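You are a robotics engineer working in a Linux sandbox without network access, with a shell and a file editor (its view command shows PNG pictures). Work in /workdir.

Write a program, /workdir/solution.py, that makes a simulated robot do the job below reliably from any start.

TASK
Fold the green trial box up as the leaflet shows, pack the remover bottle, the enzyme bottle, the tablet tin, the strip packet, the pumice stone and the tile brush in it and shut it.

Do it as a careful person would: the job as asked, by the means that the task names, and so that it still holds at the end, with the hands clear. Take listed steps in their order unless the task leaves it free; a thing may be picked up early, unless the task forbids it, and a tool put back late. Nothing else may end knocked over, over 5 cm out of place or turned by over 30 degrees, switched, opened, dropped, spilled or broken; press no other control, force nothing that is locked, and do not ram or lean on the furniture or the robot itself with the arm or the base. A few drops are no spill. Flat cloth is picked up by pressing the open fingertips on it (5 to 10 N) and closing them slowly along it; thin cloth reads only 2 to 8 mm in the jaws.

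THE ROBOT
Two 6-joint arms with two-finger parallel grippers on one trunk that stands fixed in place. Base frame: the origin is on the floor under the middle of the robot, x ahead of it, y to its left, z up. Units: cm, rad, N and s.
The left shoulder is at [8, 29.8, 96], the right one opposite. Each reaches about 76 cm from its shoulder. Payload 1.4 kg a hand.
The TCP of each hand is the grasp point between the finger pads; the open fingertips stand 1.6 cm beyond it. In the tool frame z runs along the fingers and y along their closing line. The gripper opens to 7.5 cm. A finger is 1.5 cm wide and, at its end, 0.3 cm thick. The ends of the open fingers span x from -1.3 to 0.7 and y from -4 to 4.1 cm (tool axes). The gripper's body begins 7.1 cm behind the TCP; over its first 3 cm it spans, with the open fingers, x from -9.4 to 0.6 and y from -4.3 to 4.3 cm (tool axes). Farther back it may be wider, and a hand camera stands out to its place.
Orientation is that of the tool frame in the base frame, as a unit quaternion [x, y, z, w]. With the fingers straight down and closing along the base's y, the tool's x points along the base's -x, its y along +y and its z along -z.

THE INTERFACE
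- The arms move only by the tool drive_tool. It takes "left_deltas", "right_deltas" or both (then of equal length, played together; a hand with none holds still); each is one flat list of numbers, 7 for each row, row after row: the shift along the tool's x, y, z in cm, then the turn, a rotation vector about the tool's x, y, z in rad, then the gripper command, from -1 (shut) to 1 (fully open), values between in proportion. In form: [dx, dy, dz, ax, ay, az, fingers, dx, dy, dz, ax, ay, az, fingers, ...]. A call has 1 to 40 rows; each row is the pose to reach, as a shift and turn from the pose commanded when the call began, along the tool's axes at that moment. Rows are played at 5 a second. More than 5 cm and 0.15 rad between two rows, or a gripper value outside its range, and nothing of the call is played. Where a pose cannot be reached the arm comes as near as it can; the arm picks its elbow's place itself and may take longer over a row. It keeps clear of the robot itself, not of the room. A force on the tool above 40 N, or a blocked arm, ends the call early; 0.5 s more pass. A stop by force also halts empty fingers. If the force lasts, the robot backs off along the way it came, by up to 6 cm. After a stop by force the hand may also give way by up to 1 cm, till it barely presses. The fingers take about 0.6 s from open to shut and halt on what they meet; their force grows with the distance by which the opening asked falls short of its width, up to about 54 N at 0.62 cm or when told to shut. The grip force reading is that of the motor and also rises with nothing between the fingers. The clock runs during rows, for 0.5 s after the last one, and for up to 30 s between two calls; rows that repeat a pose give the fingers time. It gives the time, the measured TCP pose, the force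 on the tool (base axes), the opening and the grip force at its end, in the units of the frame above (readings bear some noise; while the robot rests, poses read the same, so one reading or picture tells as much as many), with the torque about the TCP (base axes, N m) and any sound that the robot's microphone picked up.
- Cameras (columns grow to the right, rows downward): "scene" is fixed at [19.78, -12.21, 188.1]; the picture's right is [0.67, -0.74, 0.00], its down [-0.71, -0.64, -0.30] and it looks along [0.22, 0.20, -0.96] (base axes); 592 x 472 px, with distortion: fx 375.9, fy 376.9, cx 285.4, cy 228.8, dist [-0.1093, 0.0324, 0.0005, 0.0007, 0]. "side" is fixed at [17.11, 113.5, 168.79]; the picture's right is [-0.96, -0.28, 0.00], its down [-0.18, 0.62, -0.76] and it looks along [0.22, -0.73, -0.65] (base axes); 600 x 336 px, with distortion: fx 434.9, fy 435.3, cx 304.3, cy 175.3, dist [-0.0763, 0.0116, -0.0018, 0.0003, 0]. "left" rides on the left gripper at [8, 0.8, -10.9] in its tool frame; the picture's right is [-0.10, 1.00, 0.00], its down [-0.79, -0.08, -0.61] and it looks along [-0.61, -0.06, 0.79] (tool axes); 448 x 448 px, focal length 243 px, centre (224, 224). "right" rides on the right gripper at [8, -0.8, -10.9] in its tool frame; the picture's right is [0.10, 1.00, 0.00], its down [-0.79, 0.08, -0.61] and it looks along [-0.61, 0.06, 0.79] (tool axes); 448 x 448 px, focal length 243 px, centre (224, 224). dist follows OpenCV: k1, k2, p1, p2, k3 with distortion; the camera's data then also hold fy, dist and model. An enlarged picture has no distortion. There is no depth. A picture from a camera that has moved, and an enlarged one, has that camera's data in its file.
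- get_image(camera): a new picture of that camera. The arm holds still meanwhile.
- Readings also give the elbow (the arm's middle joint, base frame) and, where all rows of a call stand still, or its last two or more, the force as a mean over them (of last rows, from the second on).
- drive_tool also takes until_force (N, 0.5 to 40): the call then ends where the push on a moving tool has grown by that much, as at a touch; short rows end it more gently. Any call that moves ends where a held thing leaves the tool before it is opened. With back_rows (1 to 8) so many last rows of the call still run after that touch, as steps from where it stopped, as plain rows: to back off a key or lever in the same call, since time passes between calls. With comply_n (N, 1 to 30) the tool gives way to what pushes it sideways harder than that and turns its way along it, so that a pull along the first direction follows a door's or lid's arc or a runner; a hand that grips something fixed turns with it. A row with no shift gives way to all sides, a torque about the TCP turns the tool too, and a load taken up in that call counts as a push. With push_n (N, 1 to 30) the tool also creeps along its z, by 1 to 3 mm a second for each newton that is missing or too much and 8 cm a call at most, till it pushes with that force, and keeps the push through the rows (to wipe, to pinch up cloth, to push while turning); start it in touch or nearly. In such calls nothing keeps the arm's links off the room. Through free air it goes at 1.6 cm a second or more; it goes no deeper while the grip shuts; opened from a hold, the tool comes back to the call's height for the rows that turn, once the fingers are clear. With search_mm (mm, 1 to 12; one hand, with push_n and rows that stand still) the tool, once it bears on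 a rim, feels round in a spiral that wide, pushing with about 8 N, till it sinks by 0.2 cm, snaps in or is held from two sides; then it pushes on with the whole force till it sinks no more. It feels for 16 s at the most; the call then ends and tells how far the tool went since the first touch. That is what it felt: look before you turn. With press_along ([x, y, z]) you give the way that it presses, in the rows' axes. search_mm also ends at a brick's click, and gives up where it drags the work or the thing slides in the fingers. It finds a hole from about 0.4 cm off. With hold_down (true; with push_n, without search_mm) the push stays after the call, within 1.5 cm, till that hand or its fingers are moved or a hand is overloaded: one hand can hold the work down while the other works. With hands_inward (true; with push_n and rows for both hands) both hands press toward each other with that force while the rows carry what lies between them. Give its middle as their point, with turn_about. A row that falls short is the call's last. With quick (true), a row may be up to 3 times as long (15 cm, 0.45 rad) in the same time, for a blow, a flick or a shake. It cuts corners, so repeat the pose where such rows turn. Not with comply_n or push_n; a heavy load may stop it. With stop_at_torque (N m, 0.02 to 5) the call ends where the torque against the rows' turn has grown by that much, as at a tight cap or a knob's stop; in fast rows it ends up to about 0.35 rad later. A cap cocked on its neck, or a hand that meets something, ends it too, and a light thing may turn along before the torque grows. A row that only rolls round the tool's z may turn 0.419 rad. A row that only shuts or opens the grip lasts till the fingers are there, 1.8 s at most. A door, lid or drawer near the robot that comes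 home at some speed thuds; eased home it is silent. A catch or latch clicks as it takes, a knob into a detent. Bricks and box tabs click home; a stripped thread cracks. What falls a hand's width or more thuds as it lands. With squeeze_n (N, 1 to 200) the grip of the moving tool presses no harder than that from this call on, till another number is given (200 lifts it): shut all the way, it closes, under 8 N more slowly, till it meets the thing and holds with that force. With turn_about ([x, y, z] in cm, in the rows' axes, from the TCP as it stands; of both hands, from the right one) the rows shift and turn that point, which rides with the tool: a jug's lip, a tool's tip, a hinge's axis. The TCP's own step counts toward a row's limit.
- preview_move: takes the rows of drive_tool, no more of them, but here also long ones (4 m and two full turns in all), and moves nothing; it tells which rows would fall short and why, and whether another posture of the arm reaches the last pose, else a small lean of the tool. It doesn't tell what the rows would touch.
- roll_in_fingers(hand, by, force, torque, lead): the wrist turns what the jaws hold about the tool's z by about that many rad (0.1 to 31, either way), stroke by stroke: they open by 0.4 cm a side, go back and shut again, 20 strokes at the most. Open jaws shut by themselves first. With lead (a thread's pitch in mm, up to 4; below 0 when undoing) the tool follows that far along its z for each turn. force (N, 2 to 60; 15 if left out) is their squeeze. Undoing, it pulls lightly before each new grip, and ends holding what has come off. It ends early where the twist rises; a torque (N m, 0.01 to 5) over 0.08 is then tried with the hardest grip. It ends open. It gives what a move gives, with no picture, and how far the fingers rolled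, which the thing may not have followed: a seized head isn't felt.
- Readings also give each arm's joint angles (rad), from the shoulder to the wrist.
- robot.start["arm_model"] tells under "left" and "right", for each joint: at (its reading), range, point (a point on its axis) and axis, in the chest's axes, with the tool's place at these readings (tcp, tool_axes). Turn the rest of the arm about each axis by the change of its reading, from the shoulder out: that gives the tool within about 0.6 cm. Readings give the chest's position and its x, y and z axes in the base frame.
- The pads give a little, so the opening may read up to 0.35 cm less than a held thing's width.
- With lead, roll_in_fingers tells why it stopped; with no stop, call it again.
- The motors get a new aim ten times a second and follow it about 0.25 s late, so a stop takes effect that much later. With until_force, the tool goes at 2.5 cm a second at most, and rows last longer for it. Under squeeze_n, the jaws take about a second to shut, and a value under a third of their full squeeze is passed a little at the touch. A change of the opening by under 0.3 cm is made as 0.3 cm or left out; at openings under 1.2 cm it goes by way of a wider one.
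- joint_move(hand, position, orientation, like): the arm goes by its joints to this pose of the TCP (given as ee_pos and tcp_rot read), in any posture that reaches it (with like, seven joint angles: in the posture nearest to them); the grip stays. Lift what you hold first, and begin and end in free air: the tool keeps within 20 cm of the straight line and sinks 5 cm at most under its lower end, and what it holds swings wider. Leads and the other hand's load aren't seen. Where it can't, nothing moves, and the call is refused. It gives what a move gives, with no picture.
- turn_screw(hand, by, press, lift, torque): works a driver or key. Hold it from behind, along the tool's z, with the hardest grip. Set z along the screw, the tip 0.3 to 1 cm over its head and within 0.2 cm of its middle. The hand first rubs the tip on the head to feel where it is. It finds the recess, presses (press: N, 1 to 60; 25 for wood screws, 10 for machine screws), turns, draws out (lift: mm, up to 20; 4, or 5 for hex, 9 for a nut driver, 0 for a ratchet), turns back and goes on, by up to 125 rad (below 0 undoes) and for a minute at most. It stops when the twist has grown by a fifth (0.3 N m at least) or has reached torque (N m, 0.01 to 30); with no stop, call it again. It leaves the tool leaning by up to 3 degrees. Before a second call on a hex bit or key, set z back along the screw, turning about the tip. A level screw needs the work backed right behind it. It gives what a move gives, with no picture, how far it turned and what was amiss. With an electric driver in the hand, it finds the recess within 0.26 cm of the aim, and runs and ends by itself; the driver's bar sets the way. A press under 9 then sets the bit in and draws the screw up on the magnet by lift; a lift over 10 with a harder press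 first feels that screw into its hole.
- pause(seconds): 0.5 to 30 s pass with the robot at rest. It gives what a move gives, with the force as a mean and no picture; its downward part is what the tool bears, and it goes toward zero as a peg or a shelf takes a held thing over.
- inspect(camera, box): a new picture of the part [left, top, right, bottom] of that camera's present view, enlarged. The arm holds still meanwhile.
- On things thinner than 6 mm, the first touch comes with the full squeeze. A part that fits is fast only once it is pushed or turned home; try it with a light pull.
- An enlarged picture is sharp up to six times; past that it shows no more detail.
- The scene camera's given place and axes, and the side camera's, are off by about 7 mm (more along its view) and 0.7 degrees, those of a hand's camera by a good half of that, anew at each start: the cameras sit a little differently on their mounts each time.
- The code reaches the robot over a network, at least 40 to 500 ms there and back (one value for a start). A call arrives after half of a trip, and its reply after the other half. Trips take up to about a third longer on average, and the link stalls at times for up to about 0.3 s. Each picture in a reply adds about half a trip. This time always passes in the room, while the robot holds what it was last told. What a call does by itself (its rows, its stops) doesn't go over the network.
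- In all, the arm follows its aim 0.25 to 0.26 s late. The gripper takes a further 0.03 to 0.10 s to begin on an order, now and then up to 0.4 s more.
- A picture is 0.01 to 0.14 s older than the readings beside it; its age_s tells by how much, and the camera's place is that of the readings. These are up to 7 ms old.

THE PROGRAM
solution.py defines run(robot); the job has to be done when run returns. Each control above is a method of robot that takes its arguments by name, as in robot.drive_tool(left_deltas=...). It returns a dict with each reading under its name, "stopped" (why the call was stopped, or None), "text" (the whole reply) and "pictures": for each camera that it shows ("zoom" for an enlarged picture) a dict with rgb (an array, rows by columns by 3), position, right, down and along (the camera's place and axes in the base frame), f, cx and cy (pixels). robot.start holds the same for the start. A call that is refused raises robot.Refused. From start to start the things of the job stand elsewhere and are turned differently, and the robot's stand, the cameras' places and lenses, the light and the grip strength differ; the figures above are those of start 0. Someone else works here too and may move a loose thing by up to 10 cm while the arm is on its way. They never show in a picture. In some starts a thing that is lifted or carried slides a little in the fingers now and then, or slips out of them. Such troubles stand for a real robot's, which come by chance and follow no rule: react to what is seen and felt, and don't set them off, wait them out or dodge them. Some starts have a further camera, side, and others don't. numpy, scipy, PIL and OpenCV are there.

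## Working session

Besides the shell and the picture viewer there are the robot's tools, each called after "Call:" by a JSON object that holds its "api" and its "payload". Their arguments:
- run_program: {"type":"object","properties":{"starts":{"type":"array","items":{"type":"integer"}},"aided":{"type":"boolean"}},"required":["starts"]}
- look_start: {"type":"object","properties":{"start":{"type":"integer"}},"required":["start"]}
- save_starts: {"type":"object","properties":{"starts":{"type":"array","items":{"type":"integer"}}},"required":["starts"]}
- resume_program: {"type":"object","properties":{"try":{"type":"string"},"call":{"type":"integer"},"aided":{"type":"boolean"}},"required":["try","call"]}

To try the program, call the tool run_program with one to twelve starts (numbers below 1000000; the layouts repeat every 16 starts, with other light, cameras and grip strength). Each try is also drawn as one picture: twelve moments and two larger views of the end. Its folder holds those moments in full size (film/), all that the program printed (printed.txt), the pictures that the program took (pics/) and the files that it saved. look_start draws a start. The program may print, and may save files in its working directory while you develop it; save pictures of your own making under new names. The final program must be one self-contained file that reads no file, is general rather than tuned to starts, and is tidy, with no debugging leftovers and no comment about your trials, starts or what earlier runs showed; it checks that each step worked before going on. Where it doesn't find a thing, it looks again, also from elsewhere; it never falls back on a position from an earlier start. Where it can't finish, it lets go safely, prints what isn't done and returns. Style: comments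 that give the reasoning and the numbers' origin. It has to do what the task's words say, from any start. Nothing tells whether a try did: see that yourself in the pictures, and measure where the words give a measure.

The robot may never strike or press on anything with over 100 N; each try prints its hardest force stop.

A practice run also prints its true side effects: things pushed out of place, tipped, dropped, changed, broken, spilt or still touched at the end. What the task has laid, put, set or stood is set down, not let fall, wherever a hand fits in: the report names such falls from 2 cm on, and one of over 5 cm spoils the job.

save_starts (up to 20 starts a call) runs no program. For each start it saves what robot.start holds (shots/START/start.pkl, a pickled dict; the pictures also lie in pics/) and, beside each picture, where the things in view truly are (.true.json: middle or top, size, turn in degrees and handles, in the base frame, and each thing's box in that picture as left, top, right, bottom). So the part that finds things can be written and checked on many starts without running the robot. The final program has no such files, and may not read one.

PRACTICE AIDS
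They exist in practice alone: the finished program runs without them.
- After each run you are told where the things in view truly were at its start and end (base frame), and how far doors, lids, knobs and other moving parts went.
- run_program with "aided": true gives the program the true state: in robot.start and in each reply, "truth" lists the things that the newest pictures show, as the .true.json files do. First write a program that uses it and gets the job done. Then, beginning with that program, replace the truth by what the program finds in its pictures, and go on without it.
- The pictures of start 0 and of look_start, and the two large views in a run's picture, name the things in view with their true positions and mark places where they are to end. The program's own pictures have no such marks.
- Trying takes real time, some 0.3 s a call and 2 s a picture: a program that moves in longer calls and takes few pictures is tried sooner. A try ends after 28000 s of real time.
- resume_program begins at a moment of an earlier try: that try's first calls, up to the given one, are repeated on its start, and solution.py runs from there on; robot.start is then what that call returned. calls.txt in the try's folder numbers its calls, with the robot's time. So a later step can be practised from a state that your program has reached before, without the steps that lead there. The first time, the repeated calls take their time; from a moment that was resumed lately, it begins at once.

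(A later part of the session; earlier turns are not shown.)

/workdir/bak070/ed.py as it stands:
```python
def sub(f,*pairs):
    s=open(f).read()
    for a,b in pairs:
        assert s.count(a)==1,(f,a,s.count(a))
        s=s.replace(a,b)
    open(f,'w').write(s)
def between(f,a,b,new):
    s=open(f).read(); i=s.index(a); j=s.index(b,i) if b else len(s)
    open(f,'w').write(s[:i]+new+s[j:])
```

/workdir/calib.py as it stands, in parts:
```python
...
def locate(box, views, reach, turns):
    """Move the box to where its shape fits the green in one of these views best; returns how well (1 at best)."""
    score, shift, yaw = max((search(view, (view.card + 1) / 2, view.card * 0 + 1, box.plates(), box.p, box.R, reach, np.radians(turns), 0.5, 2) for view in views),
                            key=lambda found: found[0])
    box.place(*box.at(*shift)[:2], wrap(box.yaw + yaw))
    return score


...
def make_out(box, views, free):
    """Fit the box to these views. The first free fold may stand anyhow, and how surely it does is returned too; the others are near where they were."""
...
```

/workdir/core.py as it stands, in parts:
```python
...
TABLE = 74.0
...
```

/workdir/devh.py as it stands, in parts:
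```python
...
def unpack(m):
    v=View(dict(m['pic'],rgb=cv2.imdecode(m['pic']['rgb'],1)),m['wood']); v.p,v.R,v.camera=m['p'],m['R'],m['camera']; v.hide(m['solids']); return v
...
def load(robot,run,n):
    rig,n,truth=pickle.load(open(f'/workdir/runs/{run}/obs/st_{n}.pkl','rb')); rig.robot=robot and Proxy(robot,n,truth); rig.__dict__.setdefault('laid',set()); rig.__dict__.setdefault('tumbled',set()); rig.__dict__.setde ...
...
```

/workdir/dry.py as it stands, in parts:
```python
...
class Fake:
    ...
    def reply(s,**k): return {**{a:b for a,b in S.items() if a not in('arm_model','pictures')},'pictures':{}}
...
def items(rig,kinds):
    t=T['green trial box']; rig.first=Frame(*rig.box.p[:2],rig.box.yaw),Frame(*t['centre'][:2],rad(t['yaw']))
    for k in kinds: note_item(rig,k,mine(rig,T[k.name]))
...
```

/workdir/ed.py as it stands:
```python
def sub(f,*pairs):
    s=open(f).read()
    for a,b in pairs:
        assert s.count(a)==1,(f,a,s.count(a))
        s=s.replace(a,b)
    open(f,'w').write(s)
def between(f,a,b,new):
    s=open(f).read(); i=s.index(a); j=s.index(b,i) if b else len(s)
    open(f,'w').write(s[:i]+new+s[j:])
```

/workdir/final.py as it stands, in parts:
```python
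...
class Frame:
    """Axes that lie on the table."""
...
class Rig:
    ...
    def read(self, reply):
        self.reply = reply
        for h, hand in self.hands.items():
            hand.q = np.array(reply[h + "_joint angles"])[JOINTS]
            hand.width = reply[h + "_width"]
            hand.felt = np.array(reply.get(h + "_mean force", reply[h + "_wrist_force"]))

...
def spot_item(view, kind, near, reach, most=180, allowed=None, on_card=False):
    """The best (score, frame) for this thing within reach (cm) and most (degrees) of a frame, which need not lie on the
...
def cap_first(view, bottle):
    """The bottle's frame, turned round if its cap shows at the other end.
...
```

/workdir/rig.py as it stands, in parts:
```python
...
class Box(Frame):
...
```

```bash
cd /workdir && python - <<'EOF'
import tokenize,io
t=open('final.py').read(); L=t.split('\n'); start=None; n=0
for k in tokenize.generate_tokens(io.StringIO(t).readline):
    if k.type in(tokenize.NL,tokenize.COMMENT,tokenize.INDENT,tokenize.DEDENT): continue
    if start is None: start=k
    if k.type==tokenize.NEWLINE:
        if k.start[0]>start.start[0] and start.type!=tokenize.STRING and start.start[0]>330:
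            print(start.start[0]); print('\n'.join(L[start.start[0]-1:k.start[0]])); n+=1
        start=None
print(n)
EOF
```

```text
350
    grazed = [plate for plate, (turned, _) in zip(plates, poses.values()) if view.distant
              and abs(R @ turned[:, 2] @ unit(plate.mean(0))) < 0.25]
352
    beyond, behind = (across(view.mask(solids).astype(np.float32), line, offsets)
                      for solids, offsets in ((plates, (0.25, 0.7)), (grazed, np.arange(-0.4, 0.25, 0.1))))
361
    return sample(image, line.px[:, None]
                  + np.asarray(offsets)[None, :, None] * (line.scale[:, None] * line.normal)[:, None])
372
    step = (inside > 0.55) * (outside < -0.55) * (inside - outside
                                                  + (2 * sums[:, k] - sums[:, k - 4] - sums[:, k + 4]) / 4)
402
            return np.concatenate([((view.lens(folded(poses, line.flat, line.panel) @ R.T + t)
                                     - goal) * line.normal).sum(1) / line.scale
                                   for (view, line, goal), (R, t, poses) in zip(marks, state(x))])
420
    return Fit(x, np.sqrt(np.diag(np.linalg.inv(H))), count, sum(a.sum() for a in agree) / max(count, 1),
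               [a.sum() / max(len(a), 1) for a in agree])
448
        inner, outer = (cv2.filter2D(plan, -1, part / np.float32(part.sum()))[half:-half, half:-half]
                        for part in (body, cv2.dilate(body, disc) - body))
451
        score = (inner[..., 0] / seen - 1
                 + (outer[..., 2] - outer[..., 0]) / seen_round) * np.minimum(inner[..., 1] / seen, 1) * allowed
572
        return Body(centres, aimed, radii, min(20 * stops, 2 * stretch - 0.5, shoulder, plate_gap(aimed, radii) - 0.9,
                                               plate_gap(centres, radii) + 0.3))
582
        finger = np.array([(x, half + y, z)
                           for xs, ys, z in (((-1.2, 1), (-0.3, 0.6), 1.9), ((-6.5, 1), (-0.3, 2.2), -3),
                                             ((-9, 1), (-0.3, 3), -7)) for x in xs for y in ys])
587
            parts += [list(product((-8.6, 0), (-4.2, 4.2), (-9, -20))),
                      list(product((0, 11), (-2.2, 2.2), (-8.5, -14)))]
589
        return [np.array(part) @ R.T + p
                for part in parts] + [np.vstack([a + BALL, b + BALL]) for a, b in zip(points[:4], points[1:5]) if whole]
617
    grid = [(u, v) for u in np.linspace(lo[0], hi[0], int((hi[0] - lo[0]) / spacing) + 2)
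            for v in np.linspace(lo[1], hi[1], int((hi[1] - lo[1]) / spacing) + 2)]
683
        return To(self.hand, F.at(*(place + self.trim)) + self.level * UP, F.R @ (self.R if R is None else R),
                  self.point if point is None else np.array(point, float), self.width if width is None else width,
                  F.R @ np.array(force, float), rows)
768
                rows[hand].append((np.clip(sent, hand.limits[:, 0] + 0.005, hand.limits[:, 1] - 0.005), width, q, way,
                                   force))
814
            n = max(w.rows, int(np.ceil(max(np.linalg.norm(w.place - place), 12 * np.linalg.norm(spin)) / (speed / 5)
                                        - 1e-6)))
860
            return np.array([cloud.gap(centres, radii), (centres[:, 2] - radii).min() - TABLE,
                             mutual_gap(body, other) - 1, slack + 1.5])
905
        self.read(self.call("joint_move", hand=hand.name, position=p.tolist(), like=np.insert(hand.sent, 2, 0).tolist(),
                            orientation=Rotation.from_matrix(R).as_quat().tolist()))
914
        if not (self.holder and self.holder.hand is other) \
                and mutual_gap(waypoint.hand.body(q, waypoint.width), other.body_now()) < 6:
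962
        view.hide([np.array(list(product(*zip(*PLATE)))),
                   *(solid for hand in self.hands.values() for solid in hand.solids(hand.name != camera))])
970
        return self.look(camera, [*np.clip(px.min(0) - margin, 0, whole.size - 60),
                                  *np.clip(px.max(0) + margin, 60, whole.size)])
991
                least = min(least, self.obstacles.gap(centres, radii) - 0.5, self.walls.gap(centres[8:], radii[8:]),
                            mutual_gap(body, self.other) - ARM_GAP if self.other else 9)
1059
    score, shift, yaw = max((search(view, (view.card + 1) / 2, view.card * 0 + 1, box.plates(), box.p, box.R, reach,
                                    np.radians(turns), 0.5, 2) for view in views),
                            key=lambda found: found[0])
1073
    fit = align(views, state, np.r_[box.p[:2], box.yaw, [rad(box.angles.get(name, 0)) for name in names]],
                np.r_[1, 1, 0.05, [rad(6 if name in free else 2.5) for name in names]], spans)
1076
    box.angles.update({name: angle if name.endswith(" ear") else max(angle, 0)
                       for name, angle in zip(names, np.degrees(fit.x[3:])) if name in free})
1121
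    states = [Box(*box.p[:2], box.yaw, {**box.angles, **state})
              for state in ({}, *(LID_STATES if "lid" in free else ()))]
1146
            pose = To(hand, place, R, EYE + distance * SIGHT, 7.5
                      if hand.load is None else hand.opening, np.zeros(3), 1)
1165
    views = [rig.zoom("scene", box.cloud(), 20)] + [rig.look(hand.name)
                                                    for hand in free_hands(rig) if sees_box(hand, box)]
1181
        if fit.share > 0.7 - 0.03 * effort and fit.count > 50 and fit.spread[:2].max() < 0.3 \
                and (effort > 1 or sure > 2):
1240
    fit = align(views, state, np.r_[box.p[:2], box.yaw, np.zeros(6 * len(views))],
                np.r_[3, 3, 0.1, np.tile(MOUNT_PRIOR, len(views))], (4, 4, 2.5, 1.5, 0.8, 0.5))
1319
TINTS = dict(wood=(0, 0), shade=(-0.04, -0.22), cut=(-0.12, -0.45), card=CARD_TINT, pale=(0.09, 0.28),
             green=(0.85, 0.66),
             yellow=(-0.16, -1.2), orange=(-0.28, -0.8), red=(-0.85, -0.5), rust=(-0.27, -0.15), purple=(-0.42, 0.36),
             lilac=(-0.14, 0.27), blue=(0.75, 1.3))
1331
    return np.stack(np.meshgrid(*(np.linspace(-a / 2, a / 2, int(a) + 2) for a in size)),
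                    -1).reshape(-1, 3) + size[2] / 2 * UP
1342
KINDS = [Kind("remover bottle", (9.0, 4.2, 2.3), BOTTLE, "pale lilac green card yellow orange",
              ("yellow orange", 0.03), (-5.9, -2.3), U),
         Kind("enzyme bottle", (9.0, 4.2, 2.3), BOTTLE, "orange yellow red rust purple lilac pale cut",
              ("orange yellow cut", 0.15), (-0.45, -2.3), U),
         Kind("tablet tin", (5.2, 5.2, 2.3), TIN, "pale lilac green card", ("green card", 0.12), (5.5, -4.2), U),
         Kind("strip packet", (8.5, 3.4, 2.0), [brick(-4.2, 4.2, 3.3, 0, 2.0)],
              "purple lilac red rust orange yellow pale", ("purple lilac red rust", 0.2), (-4.3, 5.3), V),
         Kind("pumice stone", (6.5, 3.4, 2.2), [brick(-3.15, 3.15, 3.2, 0.1, 2.1)], "pale lilac", ("pale", 0.7),
              (5.6, 1.4), V),
         Kind("tile brush", (7.2, 2.8, 2.3), [brick(-3.5, 3.5, 2.6, 0.3, 2.4)], "blue green pale lilac",
              ("blue", 0.25), (5.0, 5.7), V)]
1371
    for reach, yaws, cell in ((reach, np.arange(-most, most + 1, 10), 0.5), (1.2, np.arange(-10, 11, 2.5), 0.2),
                              (0.4, np.arange(-3, 4, 1.0), 0.1)):
1373
        score, shift, yaw = search(view, own, mark, [points - middle for points in kind.solids], found.at(*middle),
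                                   found.R, reach,
                                   np.unique(turns * np.radians(yaws)), cell, 0.6 if on_card else 1.0, allowed)
1387
        cap, flanks = (np.array(list(product((3.4, 3.7, 4.0), across, [1.5])))
                       for across in ((-0.3, 0, 0.3), (-1.9, -1.6, 1.6, 1.9)))
1389
        a, b = (np.median(sample(np.log(view.rgb + 6), view.project(points[None] @ place.R.T + place.p))[0], 0)
                for points in (cap, flanks))
1419
        yield bare(rig.zoom(camera, np.array(list(product((14, 80), (-5 * side, 65 * side), [TABLE]))),
                            0)), Frame(47, 30 * side), 35, False
1617
    return [edge(0, 0.3 * push, -down, 3), edge(0, push, -down, 4), edge(0, push, -down), edge(0, push, 0, 2),
            edge(0.4, push, lift, 7),
            edge(1, ease * push, ease * lift, 7), edge(1, ease * push, ease * lift, 2), edge(1, rows=5, beyond=1.5)]
1673
            best = max(best, pair(workers, holders(rig, hand.other, box, spots, 8 * s * U - 21 * UP, walls), askew),
                       key=lambda c: c.score)
1714
        rig.move(finger.to(arc.at(under, 1.2), rows=4), finger.to(arc.at(under), rows=4),
                 finger.to(arc.at(under), -6 * out, 3),
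                 *(finger.to(arc.at(under + a), -push * out + 2 * UP, 3) for a, push in ((8, 7), (18, 7), (30, 4.5))))
1723
    if sweep(rig, finger, arc, 132, lambda a: 4 * arc.ray(a + 90) - np.interp(a, (30, 60), (3, 0)) * arc.ray(a),
             5) > 120:
1728
    rig.move(*(finger.to(arc.at(a), rows=2) for a in np.arange(min(arc.angle(finger.where()) - 10, 135), 60, -15)),
             finger.to(arc.hinge + 3 * out + 8 * UP))
1740
                yield abs(v - 5) / 6 + slant / 50, (here, there, grip,
                                                    s), [here.to(grip + 0.5 * s * U), here.to(grip + 5 * UP),
                                                         there.to(grip), there.to(grip + 5 * UP)]
1799
            cost = sum(reach(finger, a)[0]
                       for a in (0, 0, 0, 25, 50, 100, 155)) / 2 + 15 * max(reach(finger, a)[1] for a in (15, 40))
1801
            yield cost, finger, [finger.to(place(finger, start) + 4.5 * UP),
                                 *(finger.to(place(finger, a)) for a in (start, 45, 100, 155))]
1804
    finger = with_holder(rig, f"fold the {name}", hand, Site(rig.obstacles.values(), [walls]).rank(options()),
                         [(0, -14 * e), (-4, -14 * e)], -12 * UP, walls)
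1813
    rig.move(*(finger.to(place(finger, a)) for a in np.linspace(reached - 15, reached / 2, 4)),
             finger.to(place(finger, reached / 2 - 5) + 5.5 * UP))
1829
            finger, place = Finger(hand, box, R, 5.0, (0, 2.5 * pad_side(R, out),
                                                       TIP)), (10.3 + 0.03 * max(-lean, 0)) * out + v * V + 3.4 * UP
1833
    finger, place = with_holder(rig, f"right the {SIDES[s]} side", hand,
                                Site(rig.obstacles.values(), [raised(box)]).rank(options()), [(0, 4)], -16 * UP,
                                raised(box))
1857
                path = [steep.to(edge - 1.3 * V), steep.to(edge, 12 * V), flat.to(edge - V),
                        *(flat.to(arc.at(a)) for a in (0, 45, 95))]
1860
    steep, flat, arc, edge = with_holder(rig, "raise the front", hand,
                                         Site(rig.obstacles.values(), [raised(box)]).rank(options()),
                                         [(u, 4) for u in (-3, 0, 3)], -6 * V - 20 * UP,
                                         raised(box, {"front": 45}, {"front": 90}))
1896
    course += [(-7.6, 9.3, 5, 15, (0, 2.5, -2)), (-6.2, 8.2, 6, 8, (0, 1, -4)), (-5.5, 6.8, 5.6, 4, (0, 0, -5)),
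               (-5.3, 5.4, 5, 0, (0, -1, -6)),
               (-5.4, 4.0, 4.3, 0, (0, -1, -6)), (-5.6, 2.5, 3.9, 0, (0, 0, -6)), (-5.7, 1.1, 3.8, -3, (0, 0, -4)),
               (-7.0, 1.2, 2.9, -10, (0, 0, -2)),
               (-8.4, 1.2, 1.25, -15, (0, 0, 0))]
1907
                return finger.to((u, v, z), force, rows, ramp(-V, lean, slant, flip), width,
                                 (-0.1, pad_side(finger.R, V) * width / 2, TIP))
1910
    to = with_holder(rig, "roll the inner wall over", hand, Site(rig.obstacles.values()).rank(options()),
                     [(u, v) for u in (-3, 0, 3) for v in (4, 7.5)],
                     -16 * UP, raised(box, {"front": 90}, {"front": 90, "top": 90}))
1949
    return Finger(finger.hand, box, turned @ finger.R, 0.0,
                  finger.point).to(turned @ finger.spot + shift - CARD / 2 * UP, force, rows)
1975
    rig.move(finger.to(finger.spot, rows=3), finger.to(finger.spot, width=3.5, rows=3),
             finger.to(finger.spot + 7 * UP, width=3.5), squeeze_n=200)
1985
            yield cost, (finger, place), [finger.to(place + 7 * UP),
                                          *(moved(finger, b, -10 * UP) for b in (rig.box, target, *later))]
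1991
        rig.move(moved(rig.holder, rig.box, UP, 3), moved(rig.holder, target, UP),
                 moved(rig.holder, target, -10 * UP, 4), speed=6)
2006
        return finger.to(hinge, -min(angle, 60) / 10 * UP, 1, turn(U, -rad(angle)) @ finger.R,
                         point=finger.point + finger.R.T @ (hinge - place))
2012
                yield cost + (85 - top) / 6, (finger, place,
                                              top), [finger.to(place + 7 * UP),
                                                     *(tipped(finger, place, a) for a in (0, top / 2, top))]
2076
            def to(flap, back, width=0.0, draw=0.0, rows=1, u=u,
                   R=frame(-V * np.cos(rad(slant)) + U * np.sin(rad(slant)), UP * flip)):
2078
                return pinching(hand, box, "flap", [u, 33.6, 0] - draw * R[:, 2], R,
                                {**box.angles, "flap": flap, "back": back}, width, rows)
2080
            path = [to(start, rest, 4.5, 6), to(start, rest), to(60, (rest + low) / 2), to(125, low),
                    to(72, rest, 3, 6)]
2089
    rig.move(*(to(*angles) for angles in np.linspace((118, low), (72, rest), 7)), to(72, rest, 3, rows=3),
             to(72, rest, 3, 6))
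2117
    course = [(45, 5, 29, 0.5), (60, 15, 28, 1), (72, 28, 26, 1.5), (81, 42, 24, 2), (87, 52, 23, 2.5),
              (90, 58, 22.5, 3)]
2130
            yield slant / 30 + (60 - lean) / 20, (finger, to), [to(*course[0], 2.5, 6), to(*course[0], 2.5),
                                                                *(to(*c) for c in course), finger.to(stop, -6 * V)]
2135
            def to(lid, flap, force=(0, 0, 0), shift=(0, 0, 0), lean=None, width=None, depth=2.8, rows=3, slant=slant,
                   flip=flip):
2141
                return Finger(right, box, R, width,
                              (-0.1, pad_side(R, V) * width / 2, TIP)).to(upper + shift, force, rows)
2143
            yield slant / 30, to, [to(50, 70, lean=20, width=7.5), to(64, 70), to(66, 112, 5 * V), to(80, 110, 5 * V),
                                   to(90, 90, -8 * UP, lean=-6, width=7.5)]
2162
    rig.move(back.to(back.where() + (0, 2, 1)), back.to((0, 11.5, 8)), back.to(stop + 1.5 * V),
             back.to(stop, -2 * V, 4))
2164
    rig.move(vee(64, 60, -1.5 * UP), *(vee(64, f, (f - 60) / 52 * 3 * V - 1.5 * UP) for f in (80, 96, 112)),
             back.to(stop, -2 * V, 3), back.to(stop, -4 * V, 9))
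2179
    rig.move(vee(79, 95, V - 3 * UP, trim, depth=2), vee(79, 70, -3 * UP, trim, depth=1.2),
             vee(80, 90, -3 * UP, lean=-6, width=7.5, rows=8), back.to(stop, -2 * V, 5))
2184
    rig.move(vee(90, 90, lean=-6, width=7.5), vee(90, 90, shift=6 * UP, lean=-6, width=7.5, rows=8),
             back.to(stop, rows=2), back.to(stop + 3 * V + 2 * UP))
2263
    slants, leans, play = (0, 15, -15, 30,
                           42), (0, 10, -10) + (20, -20) * (kind.solids is not TIN), 1.2 if in_box(rig, item) else 2.4
2267
        for hand, yaw, slant, flip, way, lean, offset in product(rig.hands.values(), yaws, slants, (1, -1), (0, np.pi),
                                                                 leans, offsets):
2273
    return Site([cloud for cloud in others(rig, kind) if np.abs(rig.box.local(cloud.mean(0))[:2]).max() > 9.2],
                [raised(rig.box)]).choose(options())
2282
    for length, way in sorted(ways, key=lambda w: w[0]
                              + abs(np.linalg.norm(item.p + w[0] * w[1] - [12, np.sign(item.p[1]) * 28, TABLE]) - 32)):
2292
            for hand, azimuth, tilt, spin in product(rig.hands.values(), range(0, 360, 30), (10, 25, 37, 48),
                                                     range(-180, 180, 30)):
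2295
                path = [finger.to(start + 5 * UP), finger.to(start), finger.to(start + (length + 1) * way),
                        finger.to(start + length * way + 5 * UP)]
2319
        score, found = spot_item(view, any_way_up(rig, kind), item, reach, most, vacancy(rig)
                                 if reach > 2 else None, inside)
2410
        if hand.load is not None and abs(hand.width - g.width) < 0.8 \
                and "left the tool" not in str(rig.reply["stopped"]):
2446
    places = [Frame(*(box.p + t * (s.p - box.p))[:2], box.yaw + t * wrap(s.yaw - box.yaw)) for s in stations
              for t in np.linspace(0, 1, 7)]
2466
    places = [Frame(x, y, item.yaw + yaw) for x in np.arange(max(min(item.p[0], rig.box.p[0] - 8), 26), 62, 3)
              for y in range(-57, 58, 3) for yaw in (0, np.pi / 2)]
2471
        return zone.gap(points, 0) > 3.5 and around.gap(points * [1, 1, 0], 0) > 3.5 \
            and plan_item(rig, kind, place, place).score > -0.3
2474
    place = max(islice(filter(handy, places), 6), key=lambda place: min(plan_item(rig, kind, item, place).margin, 0.5),
                default=None)
2555
        return plan_side(cleared, place, s).score - 4 * sum(side == s and apart(place, other) < 2
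                                                            for side, other in tried)
2623
    persist(rig, "roll the inner wall over", lambda: roll_over(rig), lambda: rig.clicks > 0
            and rig.box.angles["front"] > 80, "front")
2637
    persist(rig, "move the box", lambda: (shift_box(rig, packing), leave_wall(rig)), lambda: not rig.holder
            and apart(rig.box, packing) < 3, "back")
2658
    persist(rig, "shut the lid", lambda: press_lid(rig) if closure() > 166 else shut_lid(rig), lambda: closure() > 176
            and not rig.ajar, "lid", "back", way=rig.box.R @ (U - 0.8 * UP))
2664
STAGES = [("find the blank and the things", prepare), ("fold the sides up", fold_sides),
          ("fold the ears in", fold_ears), ("fold the front up", fold_front),
          ("roll the inner wall over", latch_front), ("fold the back up", fold_back),
          ("fold the wings and the flap in", fold_lid_edges),
          ("pack the things", pack), ("shut the lid", shut)]
91
```

```bash
cd /workdir && grep -n "pitch, roll, spin" core.py; grep -n "def pose_of" -A2 vis.py; grep -n "dark = max\|grazed = \|step = (inside\|return np.concatenate(\[((view\|score = (inner\|return sample(image, line" -B1 -A1 vis.py; grep -n "pose = To(hand\|views = \[rig.zoom\|score, shift, yaw = max\|if fit.share > 0.7" -A1 calib.py; cat dry.py | head -50
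```

```text
102:        pitch, roll, spin = np.arctan2(M[0, 2], M[2, 2]), -np.arcsin(np.clip(M[1, 2], -1, 1)), np.arctan2(M[1, 0], M[1, 1])
76:def pose_of(pic):
77-    return np.array(pic["position"], float), Rotation.from_matrix(np.column_stack([pic["right"], pic["down"], pic["along"]])).as_matrix()
78-
93-        card, table = (green > 0.35) & (blue < green + 0.3), np.hypot(green, blue) < 0.12
94:        dark = max(1.15 * np.percentile(light[card], 75) if card.sum() > 2000 else 0, 0.72 * np.median(light[table]) if table.sum() > 2000 else 0)
95-        grey = (np.abs(green - 0.09) < 0.11) & (np.abs(blue - 0.33) < 0.2)
--
170-    line, plates = rim(view, R, t, poses), faces(R, t, poses)
171:    grazed = [plate for plate, (turned, _) in zip(plates, poses.values()) if view.distant and abs(R @ turned[:, 2] @ unit(plate.mean(0))) < 0.25]
172-    beyond, behind = (across(view.mask(solids).astype(np.float32), line, offsets) for solids, offsets in ((plates, (0.25, 0.7)), (grazed, np.arange(-0.4, 0.25, 0.1))))
--
179-        return np.zeros((0, len(offsets)))
180:    return sample(image, line.px[:, None] + np.asarray(offsets)[None, :, None] * (line.scale[:, None] * line.normal)[:, None])
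181-
--
188-    inside, outside = (sums[:, k - 3] - sums[:, k - 13]) / 10, (sums[:, k + 12] - sums[:, k + 2]) / 10
189:    step = (inside > 0.55) * (outside < -0.55) * (inside - outside + (2 * sums[:, k] - sums[:, k - 4] - sums[:, k + 4]) / 4)
190-    best = k[(step * np.exp(-0.1 * (s[k] / span) ** 2)).argmax(1)]
--
211-        def miss(x):
212:            return np.concatenate([((view.lens(folded(poses, line.flat, line.panel) @ R.T + t) - goal) * line.normal).sum(1) / line.scale
213-                                   for (view, line, goal), (R, t, poses) in zip(marks, state(x))])
--
255-        seen, seen_round = np.maximum(inner[..., 2], 0.6), np.maximum(outer[..., 2], 0.5)
256:        score = (inner[..., 0] / seen - 1 + (outer[..., 2] - outer[..., 0]) / seen_round) * np.minimum(inner[..., 1] / seen, 1) * allowed
257-        if score.max() > best[0]:
13:    score, shift, yaw = max((search(view, (view.card + 1) / 2, view.card * 0 + 1, box.plates(), box.p, box.R, reach, np.radians(turns), 0.5, 2) for view in views),
14-                            key=lambda found: found[0])
--
89:            pose = To(hand, place, R, EYE + distance * SIGHT, 7.5 if hand.load is None else hand.opening, np.zeros(3), 1)
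90-            yield 4 * np.linalg.norm(R @ SIGHT - unit(way)), pose, [pose]
--
102:    views = [rig.zoom("scene", box.cloud(), 20)] + [rig.look(hand.name) for hand in free_hands(rig) if sees_box(hand, box)]
103-    views += filter(None, [way is not None and vantage(rig, free_hands(rig), middle, way, 28)])
--
112:            views = [rig.zoom(camera, box.cloud(), 50) for camera in rig.fixed]
113-        box.place(*place)
--
117:        if fit.share > 0.7 - 0.03 * effort and fit.count > 50 and fit.spread[:2].max() < 0.3 and (effort > 1 or sure > 2):
118-            peek("observed", views, free, place, angles)
--
167:    views = [rig.zoom(camera, box.cloud(), 15) for camera in rig.fixed]
168-
--
193:            pose = To(hand, p, R, np.zeros(3), 7.5, np.zeros(3), 1)
194-            if site.rate(0, pose, [pose]).margin > 3 and pose.joints()[2] > 0.7:
"""dry run of the job against a robot that is always where it is told to be: dry.py START [all]"""
import os,sys,pickle,time,glob; N=int(sys.argv[1]); os.chdir('/workdir'); sys.path.insert(0,'/workdir')
from tr import truth; T=truth(N)
os.makedirs(f'/tmp/dry/{N}',exist_ok=True); os.chdir(f'/tmp/dry/{N}')
import devh; from devh import *
import calib,things,pack as packm
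S=pickle.load(open(f'/workdir/shots/{N}/start.pkl','rb'))
class Fake:
    start=S; Refused=KeyError
    def reply(s,**k): return {**{a:b for a,b in S.items() if a not in('arm_model','pictures')},'pictures':{}}
    drive_tool=pause=joint_move=reply
    def get_image(s,camera,**k): return {'pictures':{camera:S['pictures'][camera]}}
    inspect=get_image
Rig.read=lambda s,r: None
play0=Rig.play
def p(s,*a,**k):
    play0(s,*a,**k); f=sys._getframe(); names={}
    while f: names[f.f_code.co_name]=f; f=f.f_back
    least=0.88 if 'take_wall' in names else 0.2
    for n in('pick_up','transfer'):
        if n in names and 'g' in names[n].f_locals: least=names[n].f_locals['g'].width
    if 'roll_over' in names: s.clicks=2
    for h in s.hands.values(): h.felt=-h.force[:3]
    for h in s.hands.values():
        h.q=h.goal+h.way*BACKLASH; h.width=max(h.opening,least); b=h.body_now(); g=mutual_gap(b,h.other.body_now())
        if h in a[0] and (b.slack<0 or g<1): say('DRY tight',h.name,round(b.slack,1),round(g,1),list(names)[1:4])
Rig.play=p
import __main__
def stub(f,g): f.__code__=g.__code__; f.__defaults__=g.__defaults__; f.__globals__['M']=__main__
def cal(rig,hand):
    for f in sorted(glob.glob(f'/workdir/runs/*_start{N}/st_cal.pkl')): hand.set_error(pickle.load(open(f,'rb'))['hands'][hand.name]['error'])
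def items(rig,kinds):
    t=T['green trial box']; rig.first=Frame(*rig.box.p[:2],rig.box.yaw),Frame(*t['centre'][:2],rad(t['yaw']))
    for k in kinds: note_item(rig,k,mine(rig,T[k.name]))
def obs(rig,*free):
    for n in free:
        rig.box.angles.setdefault(n,0)
        if n in('far','near') and n==free[0] and rig.box.angles[n]<13: rig.box.angles[n]=18
    return 0
stub(calib.observe,lambda rig,*free,way=None:M.obs(rig,*free)); stub(calib.survey,lambda rig,hand:M.cal(rig,hand)); stub(things.find_items,lambda rig,kinds:M.items(rig,kinds))
stub(packm.look_at_item,lambda rig,view,kind:True); devh.save=lambda rig:None
t=time.time(); guard(lambda r:play(Rig(Proxy(r))))(Fake())
L=open('log.txt').read().splitlines()
if len(sys.argv)>2: print('\n'.join(l[:200] for l in L if not l.startswith(('  ','STEP'))))
else:
    print(N,' '.join((l.split()[-3][:5]+':' if float(l.split()[-1])<1 or float(l.split()[-2])<-4 else '')+('%s/%s'%tuple(l.split()[-2:]) if float(l.split()[-1])<1 or float(l.split()[-2])<-4 else '.') for l in L if l.startswith('PLAN')),'%.0fs'%(time.time()-t))
    print(''.join('    '+l[:170]+'\n' for l in L if l.startswith(('EXC','DRY','FAIL','TROU','aside','plan','   travel'))),end='')
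```

```bash
cd /workdir && python - <<'EOF'
from ed import *
sub('dry.py',("    drive_tool=pause=joint_move=reply\n","    def drive_tool(s,**k): H.update(repr({a:np.round(b,5).tolist() for a,b in k.items()}).encode()); return s.reply()\n    pause=joint_move=reply\n"),
 ("class Fake:","import hashlib; H=hashlib.md5()\nclass Fake:"),("L=open('log.txt')","print('hash',H.hexdigest())\nL=open('log.txt')"),
 ("    if 'roll_over' in names: s.clicks=2\n","    if 'roll_over' in names: s.clicks=2\n"))
EOF
(python dry.py 5 > /tmp/d5a.txt 2>&1 &); python dry.py 10 > /tmp/d10a.txt 2>&1; sleep 30; cat /tmp/d5a.txt /tmp/d10a.txt; cat reg.py regitem.py
```

```text
hash b6734e3915fd6e6e1bb1296f2479198e
10 bottl:-9.6/-0.2 . . side:-7.6/0.1 . side:-10.6/0.3 . ear:-5.0/0.4 ear:-5.0/1.5 ear:-9.5/-0.4 . side:-3.6/0.6 . . over:-2.4/0.9 . . . . . . . . . . . . . 59s
    plan 1 [(array([35.61, -3.02]), -3), (array([ 40.5 , -11.65]), 12), (array([38.  ,  0.35]), 3)]
    aside remover bottle [ 20.76 -24.82] [ 29. -45.]
    DRY tight right -0.2 52.7 ['move', 'pick_up', 'transfer']
    aside enzyme bottle [ 29.61 -32.18] [ 39.61 -48.  ]
    aside tile brush [49.76 33.89] [48.61 39.  ]
    plan -1 [(array([ 40.5 , -11.65]), 12), (array([38.  ,  0.35]), 3)]
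"""reg.py RUN pattern : replay saved observations whose first free fold matches"""
import sys,os,glob; os.chdir('/tmp'); sys.path.insert(0,'/workdir')
from devh import *
from multiprocessing import Pool
def one(f):
    d=pickle.load(open(f,'rb')); free=tuple(d.get('free') or ())
    if not free or not re.search(sys.argv[2],free[0]) : return
    T={k:x['now'] for k,x in d['truth'].items() if 'now' in x}; views=[unpack(m) for m in d['views']]; name=free[0]; out=[]
    if name.endswith(' ear'):
        free=(name,name.split()[0]); priors=[{name:84},{name:-30}]
    elif 'lid' in free: priors=[{'back':90,'lid':58}]
    else: priors=[{}]
    for pr in priors:
        b=Box(*d['box'],{**d['angles'],**pr}); fit,sure=make_out(b,views,free)
        out.append('%s sure %4.1f sh %.2f n%3d'%([round(b.angles[n]) for n in free],sure,fit.share,fit.count)+(' e%.1f'%apart(b,Frame(*d['true'])) if d['true'] else ''))
    return '%-12s %-4s T%s old %d | '%(f.split('/')[3][9:]+':'+f[-7:-4],short(name),[round(T[n]) if n in T else None for n in free],d['angles'][name])+' | '.join(out), name,T.get(name),d['angles'][name]
if __name__=='__main__':
    fs=sorted(f for f in glob.glob(f'/workdir/runs/{sys.argv[1]}_start*/obs/[0-9]*.pkl') if 'item' not in f)
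    with Pool(2) as p: R=[r for r in p.map(one,fs,8) if r]
    pickle.dump(R,open('/tmp/reg.pkl','wb')); open('/tmp/reg.txt','w').write('\n'.join(r[0] for r in R)+'\n')
"""regitem.py : replay saved item looks"""
import sys,os,glob; os.chdir('/tmp'); sys.path.insert(0,'/workdir')
from devh import *
from multiprocessing import Pool
def one(f):
    d=pickle.load(open(f,'rb')); kind=[k for k in KINDS if k.name==d['kind']][0]; v=unpack(d['views'][0])
    it=Frame(); it.p,it.R=d['found']; it.yaw=np.arctan2(it.R[1,0],it.R[0,0]); inside=it.p[2]>TABLE+0.1
    s,fd=spot_item(v,kind,it,2,20,None,inside)
    return f.split('/')[3]+':'+f.split('/')[-1][:3],kind.name,inside,s,np.linalg.norm(fd.p-it.p)
if __name__=='__main__':
    fs=sorted(glob.glob('/workdir/runs/06[78]_start*/obs/*_item.pkl'))
    with Pool(2) as p: R=p.map(one,fs,8)
    pickle.dump(R,open(sys.argv[1],'wb'))
    for k in KINDS:
        for inside in (False,True):
            s=np.array([r[3] for r in R if r[1]==k.name and r[2]==inside]); print(k.name,inside,len(s),np.sort(s)[:4],np.median(s).round(2))
```

```bash
cd /workdir && sleep 45; cat /tmp/d5a.txt; cat > /tmp/vhash.py <<'EOF'
import sys,os,glob; os.chdir('/tmp'); sys.path.insert(0,'/workdir')
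from devh import *
import hashlib; H=hashlib.md5()
for f in sorted(glob.glob('/workdir/runs/070_start135/obs/[0-9]*.pkl'))[::5]:
    d=pickle.load(open(f,'rb')); views=[unpack(m) for m in d['views']]
    if 'item' in f:
        kind=[k for k in KINDS if k.name==d['kind']][0]; it=Frame(); it.p,it.R=d['found']; it.yaw=np.arctan2(it.R[1,0],it.R[0,0])
        s,fd=spot_item(views[0],kind,it,2,20,None,it.p[2]>TABLE+0.1); r=(s,*fd.p,fd.yaw,cap_first(views[0],fd).yaw)
    else:
        b=Box(*d['box'],d['angles']); sc=locate(b,views,3,np.arange(-10,11,5)) if 0 else 0; fit,sure=make_out(b,views,tuple(d['free'])); r=(*fit.x,fit.share,min(sure,1e6))
    H.update(repr(np.round(r,5).tolist()).encode())
print(H.hexdigest())
EOF
python /tmp/vhash.py; sed -n 9,18p calib.py; sed -n 84,92p calib.py; sed -n 98,120p calib.py; sed -n 205,216p vis.py
```

```text
hash a5f32bb031776732d066e777538d8ed0
5 . . side:-5.1/2.1 . . . . . . side:-3.0/0.9 side:-2.4/0.9 . over:-2.4/0.6 . . . . . . . . packe:-3.4/0.5 . . . . 98s
    plan -1 [(array([44.67,  9.81]), -12), (array([37.39, -0.54]), 3), (array([38.39, -0.54]), 3)]
    aside remover bottle [ 33.48 -32.87] [ 33.48 -36.  ]
    aside tablet tin [ 48.61 -18.9 ] [ 54.67 -30.  ]
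    plan 1 [(array([37.39, -0.54]), 3), (array([38.39, -0.54]), 3)]
e3f25da975c6995d10f28286409ade40


def locate(box, views, reach, turns):
    """Move the box to where its shape fits the green in one of these views best; returns how well (1 at best)."""
    score, shift, yaw = max((search(view, (view.card + 1) / 2, view.card * 0 + 1, box.plates(), box.p, box.R, reach, np.radians(turns), 0.5, 2) for view in views),
                            key=lambda found: found[0])
    box.place(*box.at(*shift)[:2], wrap(box.yaw + yaw))
    return score


def vantage(rig, hands, place, way, distance):
    """Bring a hand's camera to where it sees this place from that distance, looking as nearly as possible along way."""
    def options():
        for hand, azimuth, tilt, spin in product(hands, range(0, 360, 45), (5, 20, 35, 50), range(-135, 181, 45)):
            R = leaning(azimuth, tilt, spin)
            pose = To(hand, place, R, EYE + distance * SIGHT, 7.5 if hand.load is None else hand.opening, np.zeros(3), 1)
            yield 4 * np.linalg.norm(R @ SIGHT - unit(way)), pose, [pose]
    padded = [cloud + 1.5 * UP for cloud in (*rig.obstacles.values(), rig.box.cloud())]
    pose = Site(padded, other=rig.holder and rig.holder.hand.body_now()).choose(options()).result
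def observe(rig, *free, way=None):
    """Find where the box is now and how far these folds stand, if so wished from a hand that looks along way; look again from elsewhere while that stays unclear."""
    box, angles = rig.box, dict(rig.box.angles)
    place, middle = (*box.p[:2], box.yaw), box.cloud(free[:1] or PANELS).mean(0)
    views = [rig.zoom("scene", box.cloud(), 20)] + [rig.look(hand.name) for hand in free_hands(rig) if sees_box(hand, box)]
    views += filter(None, [way is not None and vantage(rig, free_hands(rig), middle, way, 28)])
    for effort in range(4):
        if effort == 1:
            views += [rig.zoom("side", box.cloud(), 20)] if "side" in rig.fixed else []
        elif effort == 2:
            views += filter(None, [vantage(rig, free_hands(rig), middle, -UP, 30)])
        elif effort == 3:
            for hand in free_hands(rig):
                rig.park(hand)
            views = [rig.zoom(camera, box.cloud(), 50) for camera in rig.fixed]
        box.place(*place)
        box.angles = dict(angles)
        fit, sure = make_out(box, views, free)
        log("  observe", effort, [view.camera for view in views], fit.count, np.array(fit.shares), fit.spread[:2], round(sure, 1), box.p[:2] - place[:2], round(np.degrees(box.yaw - place[2]), 1))
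        if fit.share > 0.7 - 0.03 * effort and fit.count > 50 and fit.spread[:2].max() < 0.3 and (effort > 1 or sure > 2):
            peek("observed", views, free, place, angles)
            return apart(box, Frame(*place))
    peek("observed", views, free, place, angles)
        for view, s in zip(views, state(x)):
            line = outline(view, *s)
            off = find_edges(view, line, span)
            line = part_of(line, np.isfinite(off))
            marks.append((view, line, line.px + (off[np.isfinite(off)] * line.scale)[:, None] * line.normal))

        def miss(x):
            return np.concatenate([((view.lens(folded(poses, line.flat, line.panel) @ R.T + t) - goal) * line.normal).sum(1) / line.scale
                                   for (view, line, goal), (R, t, poses) in zip(marks, state(x))])

        trust = np.concatenate([np.full(len(goal), min(1, 25 / (len(goal) + 1)) / 0.25 ** 2) for _, _, goal in marks])
        r, last = miss(x), x
```

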